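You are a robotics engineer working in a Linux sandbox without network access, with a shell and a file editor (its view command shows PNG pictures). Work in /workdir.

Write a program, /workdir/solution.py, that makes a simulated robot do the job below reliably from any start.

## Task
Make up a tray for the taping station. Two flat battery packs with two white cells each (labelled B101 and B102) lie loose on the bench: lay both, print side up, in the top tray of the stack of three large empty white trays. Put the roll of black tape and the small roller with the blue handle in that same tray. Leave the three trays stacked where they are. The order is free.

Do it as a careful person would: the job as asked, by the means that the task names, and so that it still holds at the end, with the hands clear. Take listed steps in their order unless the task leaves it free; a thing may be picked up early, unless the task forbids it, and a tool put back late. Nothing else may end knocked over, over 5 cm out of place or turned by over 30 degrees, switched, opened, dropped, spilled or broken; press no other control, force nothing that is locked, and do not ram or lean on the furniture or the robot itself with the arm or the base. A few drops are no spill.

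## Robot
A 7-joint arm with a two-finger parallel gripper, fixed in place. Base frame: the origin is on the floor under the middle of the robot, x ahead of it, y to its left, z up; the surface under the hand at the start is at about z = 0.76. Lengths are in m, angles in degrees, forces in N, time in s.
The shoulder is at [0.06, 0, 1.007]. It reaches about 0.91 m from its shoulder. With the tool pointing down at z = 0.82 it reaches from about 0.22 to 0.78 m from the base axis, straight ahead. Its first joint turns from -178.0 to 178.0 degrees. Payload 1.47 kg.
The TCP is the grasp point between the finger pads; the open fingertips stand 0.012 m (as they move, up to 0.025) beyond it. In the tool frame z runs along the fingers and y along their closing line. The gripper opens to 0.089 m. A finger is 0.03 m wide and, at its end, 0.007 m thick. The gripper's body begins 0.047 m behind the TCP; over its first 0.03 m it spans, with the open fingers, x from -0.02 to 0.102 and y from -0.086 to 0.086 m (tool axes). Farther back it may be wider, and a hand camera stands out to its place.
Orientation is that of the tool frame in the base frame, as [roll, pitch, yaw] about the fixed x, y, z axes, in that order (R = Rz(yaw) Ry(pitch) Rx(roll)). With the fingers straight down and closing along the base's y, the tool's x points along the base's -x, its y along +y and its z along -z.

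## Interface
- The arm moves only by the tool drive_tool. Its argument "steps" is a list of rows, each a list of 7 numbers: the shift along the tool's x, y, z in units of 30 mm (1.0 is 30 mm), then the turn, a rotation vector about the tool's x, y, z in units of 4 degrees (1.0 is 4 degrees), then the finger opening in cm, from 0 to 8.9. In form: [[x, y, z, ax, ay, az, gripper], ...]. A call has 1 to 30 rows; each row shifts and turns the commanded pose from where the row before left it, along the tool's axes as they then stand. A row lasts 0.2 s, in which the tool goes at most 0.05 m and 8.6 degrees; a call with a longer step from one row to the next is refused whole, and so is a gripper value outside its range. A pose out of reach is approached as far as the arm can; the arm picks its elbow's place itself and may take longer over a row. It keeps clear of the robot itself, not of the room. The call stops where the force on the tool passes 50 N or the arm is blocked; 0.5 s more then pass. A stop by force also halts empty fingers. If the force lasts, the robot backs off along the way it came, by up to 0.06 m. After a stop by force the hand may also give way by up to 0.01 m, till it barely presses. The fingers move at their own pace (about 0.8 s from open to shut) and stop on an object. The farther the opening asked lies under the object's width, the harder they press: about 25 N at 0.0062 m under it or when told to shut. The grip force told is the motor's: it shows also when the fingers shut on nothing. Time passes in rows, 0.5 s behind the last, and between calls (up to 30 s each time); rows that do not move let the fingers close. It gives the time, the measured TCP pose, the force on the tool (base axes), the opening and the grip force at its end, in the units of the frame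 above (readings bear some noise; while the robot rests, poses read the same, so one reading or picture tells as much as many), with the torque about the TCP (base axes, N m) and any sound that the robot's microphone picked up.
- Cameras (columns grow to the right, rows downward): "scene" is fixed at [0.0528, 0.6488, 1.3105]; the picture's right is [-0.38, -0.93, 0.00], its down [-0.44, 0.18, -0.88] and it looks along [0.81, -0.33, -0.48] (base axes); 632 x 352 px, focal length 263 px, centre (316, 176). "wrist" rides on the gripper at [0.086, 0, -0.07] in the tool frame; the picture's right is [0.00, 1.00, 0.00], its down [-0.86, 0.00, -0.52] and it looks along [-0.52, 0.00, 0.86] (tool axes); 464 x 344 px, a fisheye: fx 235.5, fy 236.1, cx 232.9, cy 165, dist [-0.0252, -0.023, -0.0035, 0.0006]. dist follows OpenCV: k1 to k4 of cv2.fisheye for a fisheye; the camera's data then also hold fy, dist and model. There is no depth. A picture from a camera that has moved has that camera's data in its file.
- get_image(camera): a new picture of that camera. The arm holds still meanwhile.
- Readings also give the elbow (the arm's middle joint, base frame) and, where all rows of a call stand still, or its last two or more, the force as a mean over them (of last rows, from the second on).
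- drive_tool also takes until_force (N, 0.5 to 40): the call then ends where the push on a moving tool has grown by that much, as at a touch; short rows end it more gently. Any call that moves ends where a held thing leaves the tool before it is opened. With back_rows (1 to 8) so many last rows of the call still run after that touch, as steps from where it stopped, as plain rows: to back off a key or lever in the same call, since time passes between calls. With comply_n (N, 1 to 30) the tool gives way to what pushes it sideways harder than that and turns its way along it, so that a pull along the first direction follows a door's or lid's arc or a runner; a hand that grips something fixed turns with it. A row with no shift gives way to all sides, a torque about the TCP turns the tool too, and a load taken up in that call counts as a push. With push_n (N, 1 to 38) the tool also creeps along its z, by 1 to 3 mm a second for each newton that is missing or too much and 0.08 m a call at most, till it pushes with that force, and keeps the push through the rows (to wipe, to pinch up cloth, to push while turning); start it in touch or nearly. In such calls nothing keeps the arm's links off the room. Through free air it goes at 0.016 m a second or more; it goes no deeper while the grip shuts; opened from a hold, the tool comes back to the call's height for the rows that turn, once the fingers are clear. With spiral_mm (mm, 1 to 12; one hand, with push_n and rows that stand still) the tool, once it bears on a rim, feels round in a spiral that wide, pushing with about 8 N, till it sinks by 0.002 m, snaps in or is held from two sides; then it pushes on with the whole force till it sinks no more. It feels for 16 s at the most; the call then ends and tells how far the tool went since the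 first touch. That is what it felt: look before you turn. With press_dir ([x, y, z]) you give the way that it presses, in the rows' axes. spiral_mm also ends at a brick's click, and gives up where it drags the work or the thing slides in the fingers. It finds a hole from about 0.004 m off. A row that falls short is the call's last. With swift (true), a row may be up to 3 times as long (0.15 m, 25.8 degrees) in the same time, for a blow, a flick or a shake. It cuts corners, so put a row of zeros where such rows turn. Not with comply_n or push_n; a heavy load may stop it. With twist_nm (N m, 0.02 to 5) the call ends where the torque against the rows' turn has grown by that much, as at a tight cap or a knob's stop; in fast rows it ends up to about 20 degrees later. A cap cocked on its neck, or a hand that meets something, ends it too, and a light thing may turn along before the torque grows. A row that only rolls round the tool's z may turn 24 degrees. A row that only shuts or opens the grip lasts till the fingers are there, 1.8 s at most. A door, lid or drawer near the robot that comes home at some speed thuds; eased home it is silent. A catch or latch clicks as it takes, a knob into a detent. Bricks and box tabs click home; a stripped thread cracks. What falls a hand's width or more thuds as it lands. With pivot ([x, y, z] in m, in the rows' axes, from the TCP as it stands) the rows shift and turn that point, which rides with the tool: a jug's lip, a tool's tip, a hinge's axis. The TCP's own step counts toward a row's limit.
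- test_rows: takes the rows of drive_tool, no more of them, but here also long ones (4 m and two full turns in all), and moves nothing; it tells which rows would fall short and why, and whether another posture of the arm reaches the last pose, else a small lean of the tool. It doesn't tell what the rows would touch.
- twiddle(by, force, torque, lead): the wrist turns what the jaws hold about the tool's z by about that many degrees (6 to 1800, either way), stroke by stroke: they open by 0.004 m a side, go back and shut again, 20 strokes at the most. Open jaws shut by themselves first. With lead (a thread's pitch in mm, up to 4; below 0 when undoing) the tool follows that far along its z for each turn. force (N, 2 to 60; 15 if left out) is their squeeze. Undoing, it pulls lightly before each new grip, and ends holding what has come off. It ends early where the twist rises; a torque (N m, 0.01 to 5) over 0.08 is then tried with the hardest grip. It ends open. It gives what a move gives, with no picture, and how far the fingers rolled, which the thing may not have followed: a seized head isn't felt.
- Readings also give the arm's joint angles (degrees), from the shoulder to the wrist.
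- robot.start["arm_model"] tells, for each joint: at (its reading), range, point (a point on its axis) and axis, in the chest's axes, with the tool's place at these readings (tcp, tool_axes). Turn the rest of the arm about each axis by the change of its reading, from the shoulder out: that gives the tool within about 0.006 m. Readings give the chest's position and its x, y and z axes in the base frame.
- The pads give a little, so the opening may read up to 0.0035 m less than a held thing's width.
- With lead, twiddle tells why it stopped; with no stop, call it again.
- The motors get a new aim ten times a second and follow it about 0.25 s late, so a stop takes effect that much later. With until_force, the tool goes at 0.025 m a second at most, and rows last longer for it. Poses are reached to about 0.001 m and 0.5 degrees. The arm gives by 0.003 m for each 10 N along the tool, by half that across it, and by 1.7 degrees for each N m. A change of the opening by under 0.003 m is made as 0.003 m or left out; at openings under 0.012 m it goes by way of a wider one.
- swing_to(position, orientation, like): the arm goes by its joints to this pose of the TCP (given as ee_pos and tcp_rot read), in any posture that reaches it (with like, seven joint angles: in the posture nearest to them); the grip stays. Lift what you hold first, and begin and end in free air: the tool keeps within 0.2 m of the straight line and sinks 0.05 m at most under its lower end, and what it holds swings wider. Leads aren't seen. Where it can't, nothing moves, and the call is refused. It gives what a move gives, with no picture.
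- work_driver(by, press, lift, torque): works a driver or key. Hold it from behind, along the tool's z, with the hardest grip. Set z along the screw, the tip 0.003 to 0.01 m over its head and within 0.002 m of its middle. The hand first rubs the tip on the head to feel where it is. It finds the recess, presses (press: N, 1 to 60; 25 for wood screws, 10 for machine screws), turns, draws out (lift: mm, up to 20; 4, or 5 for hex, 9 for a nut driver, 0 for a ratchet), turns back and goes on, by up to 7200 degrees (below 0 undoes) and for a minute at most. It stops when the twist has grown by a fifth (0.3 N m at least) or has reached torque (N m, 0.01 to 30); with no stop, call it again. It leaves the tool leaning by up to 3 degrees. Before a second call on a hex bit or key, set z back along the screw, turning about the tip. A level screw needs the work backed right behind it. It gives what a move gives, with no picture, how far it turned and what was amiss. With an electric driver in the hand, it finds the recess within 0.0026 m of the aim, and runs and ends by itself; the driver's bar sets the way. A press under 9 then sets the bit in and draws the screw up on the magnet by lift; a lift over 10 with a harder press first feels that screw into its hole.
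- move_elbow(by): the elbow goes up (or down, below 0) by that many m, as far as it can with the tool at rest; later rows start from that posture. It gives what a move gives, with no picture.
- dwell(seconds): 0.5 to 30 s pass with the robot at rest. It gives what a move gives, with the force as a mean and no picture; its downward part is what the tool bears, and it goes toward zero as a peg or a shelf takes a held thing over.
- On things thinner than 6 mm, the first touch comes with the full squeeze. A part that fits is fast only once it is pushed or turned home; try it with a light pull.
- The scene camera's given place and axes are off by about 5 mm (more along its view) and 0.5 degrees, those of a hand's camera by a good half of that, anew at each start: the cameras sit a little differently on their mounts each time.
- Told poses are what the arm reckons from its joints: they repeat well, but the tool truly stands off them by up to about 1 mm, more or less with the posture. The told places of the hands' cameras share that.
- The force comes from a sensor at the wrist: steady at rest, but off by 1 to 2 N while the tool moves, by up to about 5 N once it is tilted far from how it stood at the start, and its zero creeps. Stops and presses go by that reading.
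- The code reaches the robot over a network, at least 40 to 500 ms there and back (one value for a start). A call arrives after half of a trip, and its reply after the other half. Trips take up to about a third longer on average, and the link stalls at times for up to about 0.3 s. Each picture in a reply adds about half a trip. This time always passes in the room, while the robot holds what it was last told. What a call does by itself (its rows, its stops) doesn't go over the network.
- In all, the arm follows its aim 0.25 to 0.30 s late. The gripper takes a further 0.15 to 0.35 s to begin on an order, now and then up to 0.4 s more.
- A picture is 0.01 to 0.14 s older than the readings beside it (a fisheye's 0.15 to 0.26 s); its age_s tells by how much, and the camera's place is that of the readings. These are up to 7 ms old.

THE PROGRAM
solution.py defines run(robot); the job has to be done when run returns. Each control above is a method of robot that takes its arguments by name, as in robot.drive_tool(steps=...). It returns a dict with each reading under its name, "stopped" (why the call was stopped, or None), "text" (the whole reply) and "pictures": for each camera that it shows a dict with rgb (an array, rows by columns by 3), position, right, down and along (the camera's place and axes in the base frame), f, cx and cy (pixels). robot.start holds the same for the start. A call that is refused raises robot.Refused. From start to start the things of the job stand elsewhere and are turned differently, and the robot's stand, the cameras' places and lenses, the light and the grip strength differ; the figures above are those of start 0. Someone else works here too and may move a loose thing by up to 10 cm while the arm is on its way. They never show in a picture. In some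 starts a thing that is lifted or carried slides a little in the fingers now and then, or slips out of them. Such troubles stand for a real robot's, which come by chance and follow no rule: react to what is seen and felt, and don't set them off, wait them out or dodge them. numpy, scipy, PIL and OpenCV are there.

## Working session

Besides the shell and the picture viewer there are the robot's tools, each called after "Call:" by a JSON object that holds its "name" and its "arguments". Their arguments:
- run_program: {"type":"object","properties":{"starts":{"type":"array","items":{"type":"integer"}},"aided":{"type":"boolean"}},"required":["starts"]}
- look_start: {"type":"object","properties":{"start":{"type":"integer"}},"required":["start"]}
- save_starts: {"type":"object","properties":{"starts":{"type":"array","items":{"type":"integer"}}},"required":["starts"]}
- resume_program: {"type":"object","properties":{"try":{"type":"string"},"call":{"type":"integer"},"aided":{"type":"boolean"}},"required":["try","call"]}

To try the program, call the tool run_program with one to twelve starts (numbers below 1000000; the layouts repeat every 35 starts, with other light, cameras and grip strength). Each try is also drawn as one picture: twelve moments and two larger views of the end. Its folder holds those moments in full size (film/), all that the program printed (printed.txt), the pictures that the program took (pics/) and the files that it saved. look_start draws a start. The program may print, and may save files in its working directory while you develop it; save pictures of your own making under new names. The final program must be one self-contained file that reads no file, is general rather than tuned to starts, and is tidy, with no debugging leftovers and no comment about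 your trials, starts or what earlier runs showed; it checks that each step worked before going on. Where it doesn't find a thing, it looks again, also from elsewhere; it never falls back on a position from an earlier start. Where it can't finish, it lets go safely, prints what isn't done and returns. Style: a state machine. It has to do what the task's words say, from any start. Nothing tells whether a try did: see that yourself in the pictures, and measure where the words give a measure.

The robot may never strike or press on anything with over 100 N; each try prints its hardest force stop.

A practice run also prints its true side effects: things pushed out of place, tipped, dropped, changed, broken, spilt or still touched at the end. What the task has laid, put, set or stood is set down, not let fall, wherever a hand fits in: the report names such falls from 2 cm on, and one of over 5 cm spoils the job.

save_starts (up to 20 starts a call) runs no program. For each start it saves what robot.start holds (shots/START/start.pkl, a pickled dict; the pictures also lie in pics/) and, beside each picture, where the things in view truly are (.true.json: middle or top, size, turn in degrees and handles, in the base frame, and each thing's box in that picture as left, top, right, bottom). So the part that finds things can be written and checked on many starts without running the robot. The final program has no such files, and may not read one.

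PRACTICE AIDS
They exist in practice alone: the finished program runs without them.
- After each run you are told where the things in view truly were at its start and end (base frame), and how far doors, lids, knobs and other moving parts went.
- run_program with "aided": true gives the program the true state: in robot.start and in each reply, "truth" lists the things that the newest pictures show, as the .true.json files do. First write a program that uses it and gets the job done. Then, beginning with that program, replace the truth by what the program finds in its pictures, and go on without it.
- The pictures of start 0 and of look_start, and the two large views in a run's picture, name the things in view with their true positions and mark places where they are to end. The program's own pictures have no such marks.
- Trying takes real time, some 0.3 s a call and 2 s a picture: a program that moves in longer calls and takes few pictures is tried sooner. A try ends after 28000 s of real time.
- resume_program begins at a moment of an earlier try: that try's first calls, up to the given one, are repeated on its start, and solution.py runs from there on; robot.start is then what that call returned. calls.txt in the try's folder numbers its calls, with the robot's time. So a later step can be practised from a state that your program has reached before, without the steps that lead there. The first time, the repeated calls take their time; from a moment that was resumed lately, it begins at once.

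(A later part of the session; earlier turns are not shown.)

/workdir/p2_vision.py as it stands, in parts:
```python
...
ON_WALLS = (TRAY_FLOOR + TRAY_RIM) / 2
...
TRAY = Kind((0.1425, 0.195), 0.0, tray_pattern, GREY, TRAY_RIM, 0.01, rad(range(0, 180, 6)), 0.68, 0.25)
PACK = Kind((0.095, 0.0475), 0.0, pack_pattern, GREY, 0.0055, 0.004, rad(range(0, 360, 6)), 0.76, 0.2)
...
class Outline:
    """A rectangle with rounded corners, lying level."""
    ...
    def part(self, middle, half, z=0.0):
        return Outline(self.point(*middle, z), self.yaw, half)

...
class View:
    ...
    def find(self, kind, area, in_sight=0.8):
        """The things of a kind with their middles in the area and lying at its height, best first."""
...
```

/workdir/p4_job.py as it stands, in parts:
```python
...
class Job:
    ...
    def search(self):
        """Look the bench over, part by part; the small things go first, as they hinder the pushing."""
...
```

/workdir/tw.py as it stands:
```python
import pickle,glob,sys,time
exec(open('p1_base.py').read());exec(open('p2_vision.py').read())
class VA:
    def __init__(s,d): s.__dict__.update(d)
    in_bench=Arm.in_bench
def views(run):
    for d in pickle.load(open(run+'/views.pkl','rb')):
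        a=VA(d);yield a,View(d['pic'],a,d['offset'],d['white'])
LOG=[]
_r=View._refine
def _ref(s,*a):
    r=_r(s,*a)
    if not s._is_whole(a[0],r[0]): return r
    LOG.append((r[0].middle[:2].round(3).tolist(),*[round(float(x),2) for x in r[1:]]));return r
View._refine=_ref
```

Call:
{"name": "resume_program", "arguments": {"try": "027_start23", "call": 213, "aided": true}}

```text
start 23: the program ran to its end; ended at 388 s after 2 calls; force stops 0; side effects: pack tipped; pack tape tipped; big tray was pushed out of place; pack is still touched; picture: runs/028_start23/film.png
truly, at the start (base frame, m): plain battery pack middle [0.61, 0.353, 0.763], turned -23.0 degrees; large tray middle [0.765, -0.095, 0.794], turned -90.0 degrees; plain battery pack middle [0.568, -0.542, 0.763], turned 129.0 degrees; insulating tape middle [0.661, 0.141, 0.769], turned -29.0 degrees; tape roller middle [0.671, -0.346, 0.769], turned 110.0 degrees; roller wheel middle [0.648, -0.285, 0.772], turned to -0.0 degrees (shut 0.0, open 360.0); lead of pack b one zero one middle [0.472, -0.525, 0.762], turned to -0.9 degrees (shut 0.0, open 90.0); laid tape strip middle [0.504, -0.527, 0.766], turned 129.0 degrees
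truly, at the end (base frame, m): plain battery pack middle [0.818, -0.012, 0.875], turned 127.0 degrees; large tray middle [0.766, -0.149, 0.794], turned -85.0 degrees; plain battery pack middle [0.635, -0.358, 0.789], turned 94.0 degrees; insulating tape middle [0.626, -0.206, 0.798], turned 25.0 degrees; tape roller middle [0.862, -0.243, 0.798], turned -174.0 degrees; laid tape strip middle [0.774, -0.005, 0.922], turned 127.0 degrees; lead of pack b one zero two middle [0.749, -0.006, 0.942], turned to -2.6 degrees (shut 0.0, open 90.0); large battery tray middle [0.767, -0.149, 0.781], turned -85.0 degrees; large battery tray middle [0.768, -0.149, 0.768], turned -86.0 degrees; roller wheel middle [0.797, -0.25, 0.802], turned to 78.9 degrees (shut 0.0, open 360.0); carrier pad middle [0.892, 0.228, 0.771], turned -90.0 degrees; laptop base middle [0.892, 0.228, 0.788], turned -90.0 degrees; tape strip middle [0.933, -0.374, 0.761], turned -87.0 degrees; ioniser switch middle [1.208, -0.128, 0.825], turned to 0.0 degrees (shut 0.0, open 90.0); antistatic brush middle [1.055, 0.245, 0.77], turned -90.0 degrees; emergency stop knob middle [1.172, 0.16, 0.862], slid to 0.0 (shut 0.0, open 0.008)
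truly, parts that move: roller wheel turns from 0 (shut) to 360 (open) degrees: -0 at the start, -0 to 78.9 on the way, 78.9 at the end; lead of pack b one zero one turns from 0 (shut) to 90 (open) degrees: -0.9 at the start, -4.8 to 2.2 on the way, 1.4 at the end; lead of pack b one zero two turns from 0 (shut) to 90 (open) degrees: -0.9 at the start, -3 to -0.8 on the way, -2.6 at the end; ioniser switch turns from 0 (shut) to 90 (open) degrees: 0 at the start, 0 to 0 on the way, 0 at the end; emergency stop knob slides from 0 (shut) to 8 (open) mm: 0 at the start, 0 to 0 on the way, 0 at the end
[0.7925, -0.0716, 0.9008] [135.3, 0.2, 89.4] [-0.6, 0.6, -1.7] [-0.15, 0.03, -0.05] 0.0057 [-17.1, 36.6, 11.7, 99.6, -11.2, 0.1, -88.9]
    [('pack', [0.818, -0.012, 0.875], 127.0, 45, [0.801, 0.948]), ('tray', [0.766, -0.149, 0.794], -85.0, 0, [0.786, 0.803]), ('pack', [0.635, -0.358, 0.789], 94.0, 16, [0.76, 0.818])]
    [('pack', [0.818, -0.012, 0.875], 127.0, 45, [0.801, 0.948]), ('tray', [0.766, -0.149, 0.794], -85.0, 0, [0.786, 0.803]), ('pack', [0.635, -0.358, 0.789], 94.0, 16, [0.76, 0.818])]
```

Call:
{"name": "resume_program", "arguments": {"try": "027_start23", "call": 208, "aided": true}}

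```text
start 23: the program ran to its end; ended at 381 s after 2 calls; force stops 0; side effects: pack tipped; pack tape tipped; pack is still touched; picture: runs/029_start23/film.png
truly, at the start (base frame, m): plain battery pack middle [0.61, 0.353, 0.763], turned -23.0 degrees; large tray middle [0.765, -0.095, 0.794], turned -90.0 degrees; plain battery pack middle [0.568, -0.542, 0.763], turned 129.0 degrees; insulating tape middle [0.661, 0.141, 0.769], turned -29.0 degrees; tape roller middle [0.671, -0.346, 0.769], turned 110.0 degrees; roller wheel middle [0.648, -0.285, 0.772], turned to -0.0 degrees (shut 0.0, open 360.0); lead of pack b one zero one middle [0.472, -0.525, 0.762], turned to -0.9 degrees (shut 0.0, open 90.0); laid tape strip middle [0.504, -0.527, 0.766], turned 129.0 degrees
truly, at the end (base frame, m): plain battery pack middle [0.652, 0.227, 0.849], turned 90.0 degrees; large tray middle [0.765, -0.095, 0.794], turned -90.0 degrees; plain battery pack middle [0.633, -0.288, 0.791], turned 80.0 degrees; insulating tape middle [0.622, -0.166, 0.813], turned 21.0 degrees; tape roller middle [0.854, -0.194, 0.798], turned -180.0 degrees; laid tape strip middle [0.631, 0.279, 0.883], turned 90.0 degrees; lead of pack b one zero two middle [0.614, 0.301, 0.899], turned to -2.7 degrees (shut 0.0, open 90.0); carrier pad middle [0.892, 0.228, 0.771], turned -90.0 degrees; laptop base middle [0.892, 0.228, 0.788], turned -90.0 degrees; large battery tray middle [0.765, -0.095, 0.781], turned -90.0 degrees; large battery tray middle [0.765, -0.095, 0.768], turned -90.0 degrees
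truly, parts that move: roller wheel turns from 0 (shut) to 360 (open) degrees: -0 at the start, -0 to 66.5 on the way, 66.5 at the end; lead of pack b one zero one turns from 0 (shut) to 90 (open) degrees: -0.9 at the start, -4.8 to 2.2 on the way, 1.9 at the end; lead of pack b one zero two turns from 0 (shut) to 90 (open) degrees: -0.9 at the start, -3 to -0.8 on the way, -2.7 at the end
[0.6094, 0.1941, 0.9005] [135.0, 0.0, 90.0] [-0.4, 0.6, -2.2] [-0.12, 0.04, -0.06] 0.006 [29.4, 12.5, -12.9, 124.3, -89.0, 9.8, 12.9]
    [('pack', [0.652, 0.227, 0.849], 90.0, 54, [0.809, 0.889]), ('tray', [0.765, -0.095, 0.794], -90.0, 0, [0.786, 0.803]), ('pack', [0.633, -0.288, 0.791], 80.0, 16, [0.76, 0.821])]
    [('pack', [0.652, 0.227, 0.849], 90.0, 54, [0.809, 0.889]), ('tray', [0.765, -0.095, 0.794], -90.0, 0, [0.786, 0.803]), ('pack', [0.633, -0.288, 0.791], 80.0, 16, [0.76, 0.821])]
```

```bash
cd /workdir && grep -H "inhand let_down" runs/02[1-7]*/log.txt | cut -c6-140 | sed 's/log.txt:\[[0-9]* [0-9]*s\] *inhand let_down//' | cut -c1-85 | tail -90
```

```text
(no output)
```

```bash
cd /workdir && cat > se.py <<'E'
import re,glob,sys
n=0
for f in sorted(sum([glob.glob(g+'/log.txt') for g in sys.argv[1:]],[])):
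    L=open(f).read().split('\n');st=None;o=[]
    for i,l in enumerate(L):
        m=re.match(r'\[\d+ (\d+)s\] ([A-Z_]+)$',l)
        if m: st=m[2];t0=int(m[1])
        if st in('LAY_DOWN','SET_DOWN'):
            m=re.search(r'(\d+)s\]   early (\S+)',l)
            if m: o.append(f"{st[0]}{float(m[2])*1000:.0f}({int(m[1])-t0}s)")
            if 'SETBACK' in l: o.append(st[0]+':'+l.split('SETBACK')[1][:12].strip()+f"({int(re.search(r' (\d+)s]',l)[1])-t0}s)")
    print(f[5:-8],*o)
E
python3 se.py 'runs/01[5-9]*' 'runs/02[0-7]*'
```

```text
015_start14 S:it slipped(3s) S0(7s) L-1(12s) S1(8s) L3(12s)
015_start19 S3(8s) L-1(11s) S1(8s) L:it slipped(3s) L1(12s)
015_start25 S0(8s) L0(14s) S0(7s) L-0(11s)
015_start29
021_start1 S0(7s) L-0(12s) S0(7s) L6(12s)
021_start11 S:it slipped(1s) S4(7s) L-2(12s) S-0(8s) L-2(14s)
021_start18 S-0(8s) L2(12s) S-0(8s) L2(19s)
021_start2 S:it slipped(2s) S:it slipped(3s) L1(12s) S0(9s) L:it slipped(2s) L0(13s)
021_start29 S2(9s) L2(18s) S0(8s) L17(15s)
021_start3 S-0(8s) L-1(11s) S-0(8s) L3(10s)
021_start33 S-0(9s) L8(13s) S1(9s) L7(12s)
021_start9 S-1(8s) L9(9s) S-0(8s) L:it slipped(1s) L-0(13s)
022_start0 L:forced [-25(15s) L:forced [19.(12s)
022_start1 L:forced [-14(12s) S4(8s) S7(7s) L:forced [17.(8s)
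022_start19 S0(8s) L:forced [-30(9s) S22(5s) L5(16s)
022_start25 L:forced [37.(14s) L:forced [24.(9s)
022_start29 L:forced [50.(18s) S4(7s) S8(7s) L:forced [40.(16s)
022_start8 S1(8s) L:forced [-19(12s) S9(7s) L:forced [25.(8s)
023_start10 S0(11s) L-1(19s) S-0(8s) L-0(17s)
023_start12 S0(8s) L:it slipped(2s) L-1(16s) S:it slipped(4s) S8(6s) L6(14s)
023_start13 S-0(8s) L-0(18s) S-0(8s) L-0(15s)
023_start15 S:it slipped(1s) S1(8s) L-1(15s) S0(8s) L5(11s)
023_start16 S4(11s) L-0(23s) S0(9s) L11(14s)
023_start20 S:it slipped(2s) S:it slipped(2s) S3(8s) L3(17s) S4(8s) L-0(14s)
023_start5 S-0(8s) L-1(16s) S:the hand di(2s) S6(7s) L:it slipped(2s) L20(13s)
023_start7 S1(9s) L-1(16s) S1(8s) L-1(17s)
024_start21 S0(8s) S0(8s)
024_start23 S:it slipped(2s) S-0(8s) L:forced [-16(10s) L:forced [-40(16s)
024_start24 S0(8s) L:forced [-24(10s) L:forced [29.(10s)
024_start26 S-0(11s) L:forced [-12(12s) S3(7s) L:forced [30.(8s)
024_start27 S5(8s) L:forced [-30(9s) L:forced [25.(10s) L23(14s)
024_start31 S0(9s) L:forced [-6.(12s) L:forced [-18(15s)
025_start21 S1(7s) L:forced [-35(12s) S-0(8s) L-2(20s)
025_start24 S0(9s) L:forced [-30(14s) L-0(19s)
025_start32 S1(8s) L-2(17s) L-1(17s)
025_start34 S2(8s) L-1(22s) L9(17s)
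025_start4 S-1(8s) L:it slipped(4s) L2(17s) L:it slipped(5s) L-2(16s)
025_start6 L-2(18s) S0(8s) L:forced [15.(13s)
027_start23 S2(8s) L:forced [-31(11s) S20(5s) L44(14s)
027_start24 S-0(8s) L:forced [-32(11s) S9(6s) L-1(20s)
027_start27 S1(9s) L:it slipped(3s) L5(17s) S0(7s) L37(14s)
027_start32 S1(7s) L-2(18s) S-1(7s) L-0(17s)
027_start34 S4(8s) L5(18s) S0(8s) L:it slipped(5s) L-0(16s)
027_start6 S11(6s) S-2(8s) L-2(16s) S-0(7s) L:forced [13.(13s)
```

```bash
cd /workdir && cat t9.py; cat t7.py; cat last.py
```

```text
from tw import *
from multiprocessing import Pool
exec(open('p3_push.py').read());exec(open('p4_job.py').read())
cv2.setNumThreads(1)
N={PACK:'plain battery pack',TAPE:'insulating tape',ROLLER:'tape roller'}
def f(run):
    out=[];last=None;n=0
    for a,v in views(run):
        if a.tray is None or a.opening<0.085 or not a.truth or not(abs(v.place[0])<0.08 and v.place[2]>0.38 and v.place[1]>0.15): continue
        j=Job.__new__(Job);j.tray=Outline(*a.tray,TRAY.half);j.stowed={k:[] for k in WANTED};j.kind=None;j.setbacks=Counter({k:99 for k in WANTED})
        j.sight_tray=lambda *x:v;t0=time.process_time();j.take_stock();dt=time.process_time()-t0;A=[t for _,t in j.astray()];n+=1
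        L=[]
        for K,nm in N.items():
            T=[(a.in_bench(np.array(t['centre']),np.eye(3))[0],t['tilt']) for t in a.truth if t['name']==nm]
            for o in j.stowed[K]:
                d,p,tilt=min([(np.linalg.norm((p-o.middle)[:2]),p,tl) for p,tl in T]+[(1,0,0)],key=lambda x:x[0])
                if d>0.02: L.append(f'FALSE {nm[-6:]} {o.middle[:2].round(2)} d{d:.2f}')
                elif (o in A)!=(tilt>(6 if K is ROLLER else 1.5)): L.append(f'{nm[-6:]} {"astray" if o in A else "OK"} tilt{tilt} {p.round(3)}')
            for p,tl in T:
                if (j.tray.distance(p)<0 or j.tray.distance(p)<0.1 and tl>6) and not any(np.linalg.norm((p-o.middle)[:2])<0.02 for o in j.stowed[K]): L.append(f'MISS {nm[-6:]} {p.round(2)} t{tl}')
        if L and L!=last: out.append(f'{run[5:]} {a.n} {L}')
        last=L
    return out+[f'{run[5:]} n={n} dt={dt:.1f}'] if n else []
print('\n'.join(sum(Pool(8).map(f,[r for g in sys.argv[1:] for r in glob.glob(g)]),[])))
from tw import *
from multiprocessing import Pool
cv2.setNumThreads(1)
for K in (PACK,TAPE,ROLLER): object.__setattr__(K,"likeness",K.likeness*0.75)
N={'P':(PACK,'plain battery pack'),'T':(TAPE,'insulating tape'),'R':(ROLLER,'tape roller'),'Y':(TRAY,'large tray')}
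def f(run):
    out=[]
    for a,v in views(run):
        if a.tray is None or a.opening<0.085 or v.place[2]<0.22 or not a.truth: continue
        tray=Outline(*a.tray,TRAY.half);stock=abs(v.place[0])<0.08 and v.place[2]>0.38
        for k,(K,n) in N.items():
            if k=='Y' and not stock: continue
            T=[a.in_bench(np.array(t['centre']),np.eye(3))[0] for t in a.truth if t['name']==n];LOG.clear()
            area=Outline(tray.middle,np.pi/2,(.11,.11)) if k=='Y' else tray.part((0,0),np.add(TRAY.half,(0.08,0.03)),ON_WALLS) if stock else Outline(np.array([v.place[0],0.13,0]),0,(0.3,0.2))
            v.find(K,area,0.6 if stock else 0.7)
            for p,l,c,sh in LOG:
                d=min([np.linalg.norm(t[:2]-p) for t in T]+[1])
                if not stock and tray.distance(np.array(p))<0: continue
                out.append((k,'stock' if stock else 'high' if v.place[2]>0.3 else 'close',d<0.022,l,c,sh,run[5:],a.n,p,float(round(d,3))))
    return out
R=sum(Pool(8).map(f,[r for g in sys.argv[1:] for r in glob.glob(g)]),[])
for k in N:
    for w in('stock','high','close'):
        T=sorted([r[3:] for r in R if r[:3]==(k,w,True)]);F=sorted([r[3:] for r in R if r[:3]==(k,w,False) and r[4]>N[k][0].contrast])
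        if T: print(k,w,len(T),'minc',min(t[1] for t in T),'true low',[t[0] for t in T[:6]],T[0][3:5],'\n     false high',[t[0] for t in F[-6:]],F[-2:])
from tw import *
ims=[]
for run in [r for g in sys.argv[1:] for r in sorted(glob.glob(g),key=lambda r:int(r.split('start')[1]))]:
    D=[d for d in pickle.load(open(run+'/views.pkl','rb')) if d['tray'] is not None and abs(d['place'][0])<0.05 and d['place'][2]>0.28]
    d=D[-1];v=View(d['pic'],VA(d),d['offset'],d['white'])
    m=np.nan_to_num(v.patch(Outline(np.array([0,0.24,0.03]),0,(0.33,0.25)),0.002))[::-1,:,::-1]
    m=np.ascontiguousarray(np.clip(m*225,0,255).astype('u1'));cv2.putText(m,run[5:],(2,12),0,0.45,(0,255,255));ims.append(m)
while len(ims)%3: ims.append(ims[0]*0)
cv2.imwrite('v/a.png',np.vstack([np.hstack(ims[i:i+3]) for i in range(0,len(ims),3)]))
```

```bash
cd /workdir && cat tw.py; sed -i 's/j.setbacks=Counter({k:99 for k in WANTED})/j.setbacks=j.corrections=Counter({k:99 for k in WANTED})/' t9.py; cat > t10.py <<'E'
from tw import *
import sys
run=sys.argv[1]
for a,v in views(run):
    if a.n not in map(int,sys.argv[2:]): continue
    tray=Outline(*a.tray,TRAY.half)
    LOG.clear();print(a.n,len(v.find(TRAY,Outline(tray.middle,np.pi/2,(.11,.11)),0.6)),LOG)
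    for z in(ON_WALLS,0.02):
        LOG.clear();print('  ',len(v.find(PACK,tray.part((0,-0.02),np.add(TRAY.half,(0.08,0.02)),z),0.6)),LOG)
E
python3 t10.py runs/027_start23 85 102 118 224; OMP_NUM_THREADS=1 python3 t9.py 'runs/02[2457]*' | grep -v "n=" | cut -c1-200
```

```text
import pickle,glob,sys,time
exec(open('p1_base.py').read());exec(open('p2_vision.py').read())
class VA:
    def __init__(s,d): s.__dict__.update(d)
    in_bench=Arm.in_bench
def views(run):
    for d in pickle.load(open(run+'/views.pkl','rb')):
        a=VA(d);yield a,View(d['pic'],a,d['offset'],d['white'])
LOG=[]
_r=View._refine
def _ref(s,*a):
    r=_r(s,*a)
    if not s._is_whole(a[0],r[0]): return r
    LOG.append((r[0].middle[:2].round(3).tolist(),*[round(float(x),2) for x in r[1:]]));return r
View._refine=_ref
85 1 [([-0.002, 0.261], 0.8, 0.51, 0.86)]
   0 []
   1 [([0.099, 0.144], 0.89, 0.52, 1.0)]
102 1 [([0.0, 0.261], 0.81, 0.57, 0.86)]
   0 []
   1 [([0.101, 0.143], 0.89, 0.56, 1.0)]
118 1 [([0.0, 0.261], 0.77, 0.52, 0.86)]
   0 []
   1 [([0.195, 0.13], 0.74, 0.6, 0.96)]
224 0 [([0.053, 0.269], 0.63, 0.4, 0.8)]
   1 [([-0.076, 0.314], 0.96, 0.68, 1.0)]
   1 [([-0.078, 0.316], 0.95, 0.68, 1.0)]
022_start8 25 ['FALSE roller [0.22 0.26] d0.03']
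022_start8 40 ['FALSE roller [0.14 0.22] d0.06', 'MISS roller [0.2  0.19 0.03] t66']
022_start8 58 ['roller OK tilt45 [0.104 0.356 0.04 ]']
022_start8 197 ['MISS y pack [-0.02  0.13  0.03] t0']
022_start8 368 ['MISS y pack [-0.17  0.13  0.04] t19', 'MISS y pack [-0.02  0.13  0.03] t0']
022_start8 395 ['MISS y pack [-0.02  0.13  0.03] t0']
024_start24 187 ['MISS g tape [-0.16  0.14  0.03] t52']
024_start24 322 ['MISS y pack [-0.2   0.21  0.03] t15', 'MISS g tape [-0.16  0.14  0.03] t51']
024_start24 339 ['MISS y pack [-0.24  0.19  0.02] t13', 'MISS g tape [-0.16  0.14  0.03] t50']
024_start24 357 ['MISS y pack [-0.24  0.19  0.02] t10', 'MISS g tape [-0.16  0.14  0.03] t50']
024_start24 487 ['MISS y pack [-0.23  0.14  0.02] t20', 'MISS g tape [-0.16  0.12  0.03] t51']
022_start29 22 ['roller OK tilt90 [0.1   0.163 0.042]']
022_start29 133 ['MISS y pack [-0.03  0.33  0.03] t0', 'g tape astray tilt0 [0.042 0.356 0.044]', 'roller OK tilt90 [0.1   0.163 0.042]']
022_start29 148 ['roller OK tilt90 [0.1   0.163 0.042]']
027_start24 185 ['MISS g tape [-0.16  0.14  0.03] t52']
027_start24 197 ['MISS g tape [-0.18  0.14  0.03] t90']
027_start24 207 ['MISS g tape [-0.22  0.14  0.01] t180']
027_start24 223 ['g tape OK tilt171 [0.039 0.296 0.043]']
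027_start6 25 ['MISS roller [0.18 0.15 0.01] t177']
027_start6 42 ['FALSE roller [0.1  0.44] d0.06', 'MISS roller [0.1  0.39 0.05] t177']
027_start6 58 ['roller OK tilt177 [0.102 0.352 0.041]']
027_start6 149 ['MISS g tape [-0.16  0.14  0.03] t90', 'roller OK tilt177 [0.102 0.352 0.041]']
027_start6 159 ['MISS g tape [-0.21  0.15  0.01] t180', 'roller OK tilt177 [0.102 0.352 0.041]']
027_start6 176 ['g tape OK tilt180 [-0.045  0.306  0.038]', 'roller OK tilt177 [0.102 0.352 0.041]']
027_start6 292 ['g tape OK tilt180 [-0.045  0.305  0.038]', 'roller OK tilt177 [0.102 0.352 0.041]']
027_start6 302 ['g tape OK tilt180 [-0.044  0.304  0.038]', 'roller OK tilt177 [0.102 0.352 0.041]']
027_start6 312 ['g tape OK tilt180 [-0.044  0.304  0.038]', 'roller OK tilt177 [0.101 0.352 0.041]']
027_start6 322 ['g tape OK tilt180 [-0.044  0.303  0.038]', 'roller OK tilt177 [0.101 0.352 0.041]']
027_start6 332 ['g tape OK tilt180 [-0.043  0.303  0.038]', 'roller OK tilt177 [0.102 0.352 0.041]']
025_start32 23 ['FALSE roller [0.17 0.14] d0.02']
025_start32 141 ['MISS g tape [-0.16  0.14  0.03] t53']
024_start26 86 ['y pack OK tilt6 [-0.025  0.31   0.037]']
024_start26 103 ['MISS y pack [-0.03  0.31  0.04] t6']
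024_start26 118 ['y pack OK tilt6 [-0.031  0.311  0.036]']
024_start26 210 ['y pack OK tilt6 [-0.027  0.312  0.036]', 'FALSE y pack [-0.22  0.2 ] d0.02', 'MISS y pack [-0.24  0.19  0.  ] t180']
024_start26 214 ['y pack OK tilt6 [-0.027  0.312  0.036]', 'FALSE y pack [-0.22  0.2 ] d0.02']
024_start26 222 ['y pack OK tilt6 [-0.027  0.312  0.036]', 'FALSE y pack [-0.22  0.19] d0.02']
024_start26 234 ['y pack OK tilt6 [-0.027  0.312  0.036]', 'FALSE y pack [-0.22  0.2 ] d0.02']
024_start26 238 ['y pack OK tilt6 [-0.027  0.312  0.036]', 'FALSE y pack [-0.22  0.19] d0.02']
024_start26 246 ['y pack OK tilt6 [-0.027  0.312  0.036]', 'FALSE y pack [-0.22  0.2 ] d0.02']
024_start26 250 ['y pack OK tilt6 [-0.027  0.312  0.036]', 'FALSE y pack [-0.22  0.19] d0.02']
027_start27 24 ['roller astray tilt0 [0.066 0.171 0.038]']
027_start27 283 ['MISS g tape [-0.16  0.14  0.03] t55']
027_start27 295 ['MISS g tape [-0.18  0.17  0.03] t90']
027_start27 305 ['MISS g tape [-0.22  0.17  0.01] t180']
027_start27 322 ['g tape OK tilt180 [-0.043  0.307  0.038]']
027_start34 22 ['MISS roller [0.24 0.1  0.01] t128']
027_start34 40 ['roller OK tilt128 [0.1   0.352 0.043]']
027_start34 171 ['MISS g tape [-0.16  0.09  0.03] t55', 'roller OK tilt128 [0.1   0.352 0.043]']
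027_start34 183 ['MISS g tape [-0.18  0.1   0.03] t90', 'roller OK tilt128 [0.1   0.352 0.043]']
027_start34 193 ['MISS g tape [-0.22  0.1   0.01] t180', 'roller OK tilt128 [0.1   0.352 0.043]']
027_start34 210 ['g tape OK tilt180 [-0.046  0.309  0.038]', 'roller OK tilt128 [0.1   0.352 0.043]']
027_start34 400 ['g tape OK tilt180 [-0.046  0.309  0.038]', 'roller OK tilt128 [0.1   0.353 0.043]']
024_start21 236 ['g tape astray tilt0 [-0.057  0.158  0.038]']
025_start21 25 ['MISS roller [0.18 0.15 0.01] t90']
025_start21 43 ['roller OK tilt90 [0.099 0.356 0.042]']
025_start21 119 ['roller OK tilt90 [0.099 0.357 0.042]']
025_start21 146 ['MISS g tape [-0.18  0.17  0.03] t90', 'roller OK tilt90 [0.099 0.357 0.042]']
025_start21 156 ['MISS g tape [-0.22  0.17  0.01] t180', 'roller OK tilt90 [0.099 0.357 0.042]']
025_start21 173 ['g tape OK tilt180 [0.041 0.301 0.038]', 'roller OK tilt90 [0.099 0.357 0.042]']
024_start27 117 ['y pack astray tilt0 [0.083 0.126 0.046]']
024_start27 144 ['MISS g tape [-0.16  0.1   0.03] t51']
024_start27 265 ['MISS y pack [-0.2   0.13  0.04] t23', 'MISS g tape [-0.16  0.1   0.03] t51']
022_start1 38 ['roller OK tilt90 [0.107 0.169 0.042]']
022_start1 117 ['y pack OK tilt4 [-0.022  0.319  0.035]', 'roller OK tilt90 [0.107 0.169 0.042]']
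022_start1 147 ['MISS y pack [-0.02  0.32  0.03] t0', 'g tape astray tilt0 [0.009 0.315 0.044]', 'roller OK tilt90 [0.107 0.169 0.042]']
022_start1 162 ['roller OK tilt90 [0.107 0.169 0.042]']
022_start1 264 ['MISS y pack [-0.21  0.12  0.03] t15', 'roller OK tilt90 [0.107 0.169 0.042]']
022_start1 277 ['roller OK tilt90 [0.107 0.169 0.042]']
024_start23 146 ['MISS g tape [-0.16  0.19  0.03] t52']
024_start23 295 ['y pack OK tilt4 [-0.015  0.128  0.04 ]', 'MISS g tape [-0.16  0.19  0.03] t52']
024_start23 305 ['y pack astray tilt0 [-0.017  0.134  0.037]', 'MISS g tape [-0.16  0.19  0.03] t52', 'roller astray tilt0 [0.101 0.35  0.038]']
024_start23 328 ['MISS g tape [-0.16  0.19  0.03] t52']
022_start19 117 ['MISS g tape [-0.17  0.19  0.02] t18']
025_start34 22 ['roller astray tilt0 [0.184 0.173 0.009]']
025_start34 191 ['MISS g tape [-0.16  0.11  0.03] t55']
025_start6 25 ['MISS roller [0.17 0.17 0.01] t90']
025_start6 179 ['g tape OK tilt180 [0.076 0.307 0.038]', 'MISS roller [0.17 0.17 0.01] t90']
025_start6 278 ['y pack OK tilt5 [-0.02   0.152  0.04 ]', 'g tape OK tilt180 [0.093 0.32  0.038]', 'MISS roller [0.19 0.18 0.01] t177']
025_start6 288 ['y pack astray tilt0 [-0.015  0.391  0.032]', 'y pack OK tilt5 [0.04  0.152 0.04 ]', 'g tape OK tilt180 [0.106 0.343 0.038]', 'MISS roller [0.24 0.2  0.01] t177']
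025_start6 298 ['g tape OK tilt180 [0.106 0.343 0.038]', 'MISS roller [0.24 0.2  0.01] t177']
025_start6 323 ['g tape OK tilt180 [0.106 0.343 0.038]']
025_start6 329 ['g tape OK tilt180 [0.106 0.343 0.038]', 'MISS roller [0.24 0.2  0.01] t177']
025_start6 342 ['g tape OK tilt180 [0.106 0.343 0.038]']
025_start6 382 ['g tape OK tilt180 [0.106 0.343 0.038]', 'MISS roller [0.24 0.2  0.01] t177']
025_start6 395 ['g tape OK tilt180 [0.106 0.343 0.038]']
025_start6 401 ['g tape OK tilt180 [0.106 0.343 0.038]', 'MISS roller [0.24 0.2  0.01] t177']
022_start25 93 ['roller astray tilt0 [0.103 0.175 0.038]']
022_start25 110 ['MISS g tape [-0.18  0.18  0.03] t90', 'roller astray tilt0 [0.103 0.175 0.038]']
022_start25 125 ['MISS g tape [-0.18  0.18  0.03] t90']
027_start32 195 ['MISS g tape [-0.16  0.14  0.03] t51']
027_start32 207 ['MISS g tape [-0.16  0.13  0.03] t53']
027_start32 219 ['MISS g tape [-0.16  0.13  0.03] t52']
027_start32 231 ['MISS g tape [-0.17  0.14  0.03] t34']
024_start31 121 ['y pack astray tilt0 [-0.029  0.257  0.041]']
024_start31 131 ['y pack OK tilt4 [-0.028  0.194  0.036]']
024_start31 148 ['y pack OK tilt4 [-0.028  0.194  0.036]', 'MISS g tape [-0.16  0.17  0.03] t53']
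024_start31 327 ['y pack OK tilt5 [-0.028  0.194  0.036]', 'MISS g tape [-0.16  0.17  0.03] t53']
024_start31 337 ['y pack OK tilt5 [-0.028  0.193  0.036]', 'MISS g tape [-0.16  0.17  0.03] t53']
025_start4 38 ['roller OK tilt177 [0.1   0.351 0.041]']
025_start4 317 ['MISS g tape [-0.16  0.15  0.03] t55', 'roller OK tilt177 [0.1   0.351 0.041]']
025_start4 510 ['MISS g tape [-0.16  0.15  0.03] t54', 'roller OK tilt177 [0.1   0.351 0.041]']
022_start0 22 ['roller OK tilt177 [0.086 0.179 0.041]']
022_start0 126 ['roller OK tilt177 [0.085 0.181 0.041]']
022_start0 143 ['g tape astray tilt0 [-0.183  0.181  0.009]', 'roller OK tilt177 [0.085 0.181 0.041]']
022_start0 157 ['MISS g tape [-0.17  0.18  0.02] t31', 'roller OK tilt177 [0.085 0.181 0.041]']
022_start0 316 ['MISS y pack [-0.17  0.12  0.04] t19', 'MISS y pack [-0.02  0.16  0.03] t0', 'MISS g tape [-0.17  0.19  0.02] t18', 'roller OK tilt177 [0.085 0.181 0.041]']
022_start0 398 ['MISS y pack [-0.17  0.12  0.04] t19', 'MISS g tape [-0.17  0.19  0.02] t18', 'roller OK tilt177 [0.085 0.181 0.041]']
022_start0 409 ['MISS y pack [-0.17  0.12  0.04] t19', 'MISS y pack [-0.02  0.16  0.03] t0', 'MISS g tape [-0.17  0.19  0.02] t18', 'roller OK tilt177 [0.085 0.181 0.041]']
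022_start0 464 ['MISS y pack [-0.17  0.12  0.04] t19', 'MISS g tape [-0.17  0.19  0.02] t18', 'roller OK tilt177 [0.085 0.181 0.041]']
022_start0 475 ['MISS y pack [-0.17  0.12  0.04] t19', 'MISS y pack [-0.02  0.16  0.03] t0', 'MISS g tape [-0.17  0.19  0.02] t18', 'roller OK tilt177 [0.085 0.181 0.041]']
022_start0 486 ['MISS y pack [-0.17  0.12  0.04] t19', 'MISS g tape [-0.17  0.19  0.02] t18', 'roller OK tilt177 [0.085 0.181 0.041]']
022_start0 519 ['MISS y pack [-0.17  0.12  0.04] t19', 'MISS y pack [-0.02  0.16  0.03] t0', 'MISS g tape [-0.17  0.19  0.02] t18', 'roller OK tilt177 [0.085 0.181 0.041]']
022_start0 530 ['MISS y pack [-0.17  0.12  0.04] t19', 'MISS g tape [-0.17  0.19  0.02] t18', 'roller OK tilt177 [0.085 0.181 0.041]']
022_start0 541 ['MISS y pack [-0.17  0.12  0.04] t19', 'MISS y pack [-0.02  0.16  0.03] t0', 'MISS g tape [-0.17  0.19  0.02] t18', 'roller OK tilt177 [0.085 0.181 0.041]']
022_start0 563 ['MISS y pack [-0.17  0.12  0.04] t19', 'MISS g tape [-0.17  0.19  0.02] t18', 'roller OK tilt177 [0.085 0.181 0.041]']
025_start24 40 ['roller OK tilt177 [0.101 0.354 0.041]']
025_start24 89 ['roller OK tilt177 [0.1   0.371 0.041]']
025_start24 179 ['roller OK tilt177 [0.1   0.374 0.041]']
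025_start24 206 ['MISS g tape [-0.14  0.15  0.03] t56', 'roller OK tilt177 [0.1   0.374 0.041]']
027_start23 85 ['MISS y pack [0.19 0.13 0.03] t17']
027_start23 102 ['MISS y pack [0.19 0.13 0.03] t17', 'MISS g tape [-0.21  0.16  0.01] t180']
027_start23 118 ['MISS y pack [0.19 0.13 0.03] t16', 'g tape OK tilt147 [0.073 0.117 0.053]']
027_start23 224 ['g tape OK tilt180 [0.107 0.126 0.038]', 'roller astray tilt0 [0.15  0.359 0.038]']
```

```bash
cd /workdir && grep -A100 "FORCED at.*battery" runs/027_start6/log.txt | grep "stroke\|stop\|true pack([^)]*)$\|SETB" | cut -c1-170; grep -A40 "FORCED at.*battery" runs/027_start24/log.txt | grep "stroke\|stop\|true pack([^)]*)$\|SETB" | cut -c1-170; grep -B4 -A6 "early 0.037" runs/027_start27/log.txt | cut -c1-250; grep -c REFUSED runs/027*/log.txt
```

```text
[269 520s]   SETBACK forced [13.0, 6.0, -14.0, 127.0, -142.0, -3.0, 52.0] [-0.0903, 0.1252, 0.1408]
[274 527s]   true pack(-88,155,171d z42 t6)
[274 527s]   stroke 34 5
[278 538s]    stop drive_tool stopped in row 12: the force on the tool changed by as much as was ask [0.5926, 0.1225, 0.8289] [0.5, 0.4, 0.7] 0.0
[284 546s]   true pack(-57,146,168d z40 t5)
[284 546s]   stroke 33 4
[288 556s]    stop drive_tool stopped in row 6: the force on the tool changed by as much as was aske [0.5901, 0.1194, 0.8293] [-0.2, 0.7, 0.4] 0.0
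[294 565s]   true pack(-56,145,169d z40 t5)
[294 565s]   stroke 27 2
[298 576s]    stop drive_tool stopped in row 6: the force on the tool changed by as much as was aske [0.6468, 0.1053, 0.8292] [-0.2, 0.9, 0.8] 0.0
[304 586s]   true pack(-54,145,168d z40 t5)
[304 586s]   stroke 33 4
[308 596s]    stop drive_tool stopped in row 6: the force on the tool changed by as much as was aske [0.5901, 0.1165, 0.8289] [-0.2, 0.3, 0.8] 0.0
[314 605s]   true pack(-53,144,169d z40 t5)
[314 605s]   stroke 27 2
[318 615s]    stop drive_tool stopped in row 6: the force on the tool changed by as much as was aske [0.6453, 0.1039, 0.8292] [-0.1, 1.1, 0.7] 0.0
[324 625s]   true pack(-53,144,168d z40 t5)
[324 625s]   stroke 33 4
[328 635s]    stop drive_tool stopped in row 6: the force on the tool changed by as much as was aske [0.5882, 0.1147, 0.8288] [-0.1, 0.6, 0.5] 0.0
[334 644s]   true pack(-51,143,169d z40 t5)
[334 644s]   stroke 17 4
[344 667s]   true pack(-51,143,169d z40 t5)
[344 667s]   stroke 17 4
[155 302s]   SETBACK forced [-32.0, 8.0, 12.0, 130.0, 90.0, 13.0, -16.0] [0.1165, 0.1241, 0.1418]
[160 308s]   true pack(108,159,-177d z43 t6)
[160 308s]   stroke 39 5
[193 370s]    stop drive_tool stopped in row 10: the force on the tool changed by as much as was ask [0.5994, 0.0621, 0.8426] [0.1, -0.3, -0.3] 0.0
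runs/027_start23/log.txt:0
runs/027_start24/log.txt:0
runs/027_start27/log.txt:0
runs/027_start32/log.txt:0
runs/027_start34/log.txt:0
runs/027_start6/log.txt:0
```

```bash
cd /workdir && grep -B3 -A5 "early 0.03" runs/027_start27/log.txt | cut -c1-250; grep -B3 -A5 "early 0.02" runs/024_start27/log.txt | cut -c1-250;  grep -B3 -A5 "early 0.01" runs/021_start29/log.txt runs/023_start16/log.txt -h | cut -c1-250
```

```text
[370 693s]   opening 0.0057 [-0.5435, -0.0332, 0.0028] [80.0, 54.0, -6.0, 109.0, -101.0, 81.0, 74.0]
[370 693s] LAY_DOWN
[371 693s]   inhand lay_down [-0.0, 0.0, 43.0] at [-543.0, 9.0, 3.0] -180 tilt 0 [80.0, 54.0, -6.0, 109.0, -101.0, 81.0, 74.0]
[378 707s]   early 0.0369
[380 710s]    SOUND ['heard: thud']
[384 722s] TAKE_STOCK
[388 728s]   seen (0,263,0d) roller(100,355,-89d) roll of tape(-41,309,-1d) battery pack(-24,397,-180d)
[388 728s]   true pack(-40,177,165d z39 t4) tray(-2,262,0d z34 t0) pack(-25,396,-180d z32 t0) tape(-43,307,148d z38 t180) roller(99,354,-91d z38 t0)
[390 730s]   seen (-40,178,165d)
[406 712s]   SHALLOW 0.0214
[407 714s]   opening 0.0057 [-0.4043, -0.0531, 0.0028] [74.0, 44.0, -1.0, 135.0, -106.0, 89.0, 89.0]
[408 717s] LAY_DOWN
[417 731s]   early 0.0228
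[423 745s] TAKE_STOCK
[426 749s]   seen (-1,263,0d) roller(101,355,-89d) battery pack(-23,395,180d) battery pack(22,146,177d)
[426 749s] PARK
[178 390s]   opening 0.0056 [-0.501, -0.031, 0.0028] [91.0, 80.0, 55.0, 104.0, -136.0, 133.0, 54.0]
[179 393s] LAY_DOWN
[180 393s]   inhand lay_down [0.0, 0.0, 44.0] at [-501.0, 125.0, 62.0] -179 tilt 45 [52.0, 72.0, 85.0, 109.0, -116.0, 99.0, 24.0]
[187 408s]   early 0.0171
[191 420s] TAKE_STOCK
[194 424s]   seen (-1,261,-0d) roller(100,167,-89d) roll of tape(-19,307,-0d) battery pack(-18,211,180d) battery pack(-23,396,179d)
[194 424s]   true pack(-17,209,180d z32 t0) tray(0,262,-0d z34 t0) pack(-22,396,180d z32 t0) tape(-18,307,-50d z38 t0) roller(100,167,-90d z38 t0)
[194 424s] PARK
--
[219 524s]   opening 0.0057 [-0.4037, -0.0318, 0.0028] [82.0, 44.0, -4.0, 136.0, -100.0, 88.0, 91.0]
[220 527s] LAY_DOWN
[221 527s]   inhand lay_down [1.0, 1.0, 49.0] at [-404.0, 140.0, 58.0] -180 tilt 45 [53.0, 14.0, -15.0, 130.0, -89.0, 23.0, 31.0]
[228 541s]   early 0.011
[232 551s] TAKE_STOCK
[236 558s]   seen (0,263,0d) roller(103,353,-89d) roll of tape(-39,306,0d) battery pack(-22,212,-180d) battery pack(-20,395,180d)
[236 558s]   true pack(-23,211,-180d z32 t0) tray(-2,264,0d z34 t0) pack(-22,396,-180d z32 t0) tape(-41,307,2d z38 t0) roller(100,353,-90d z38 t0)
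[236 558s] PARK
```

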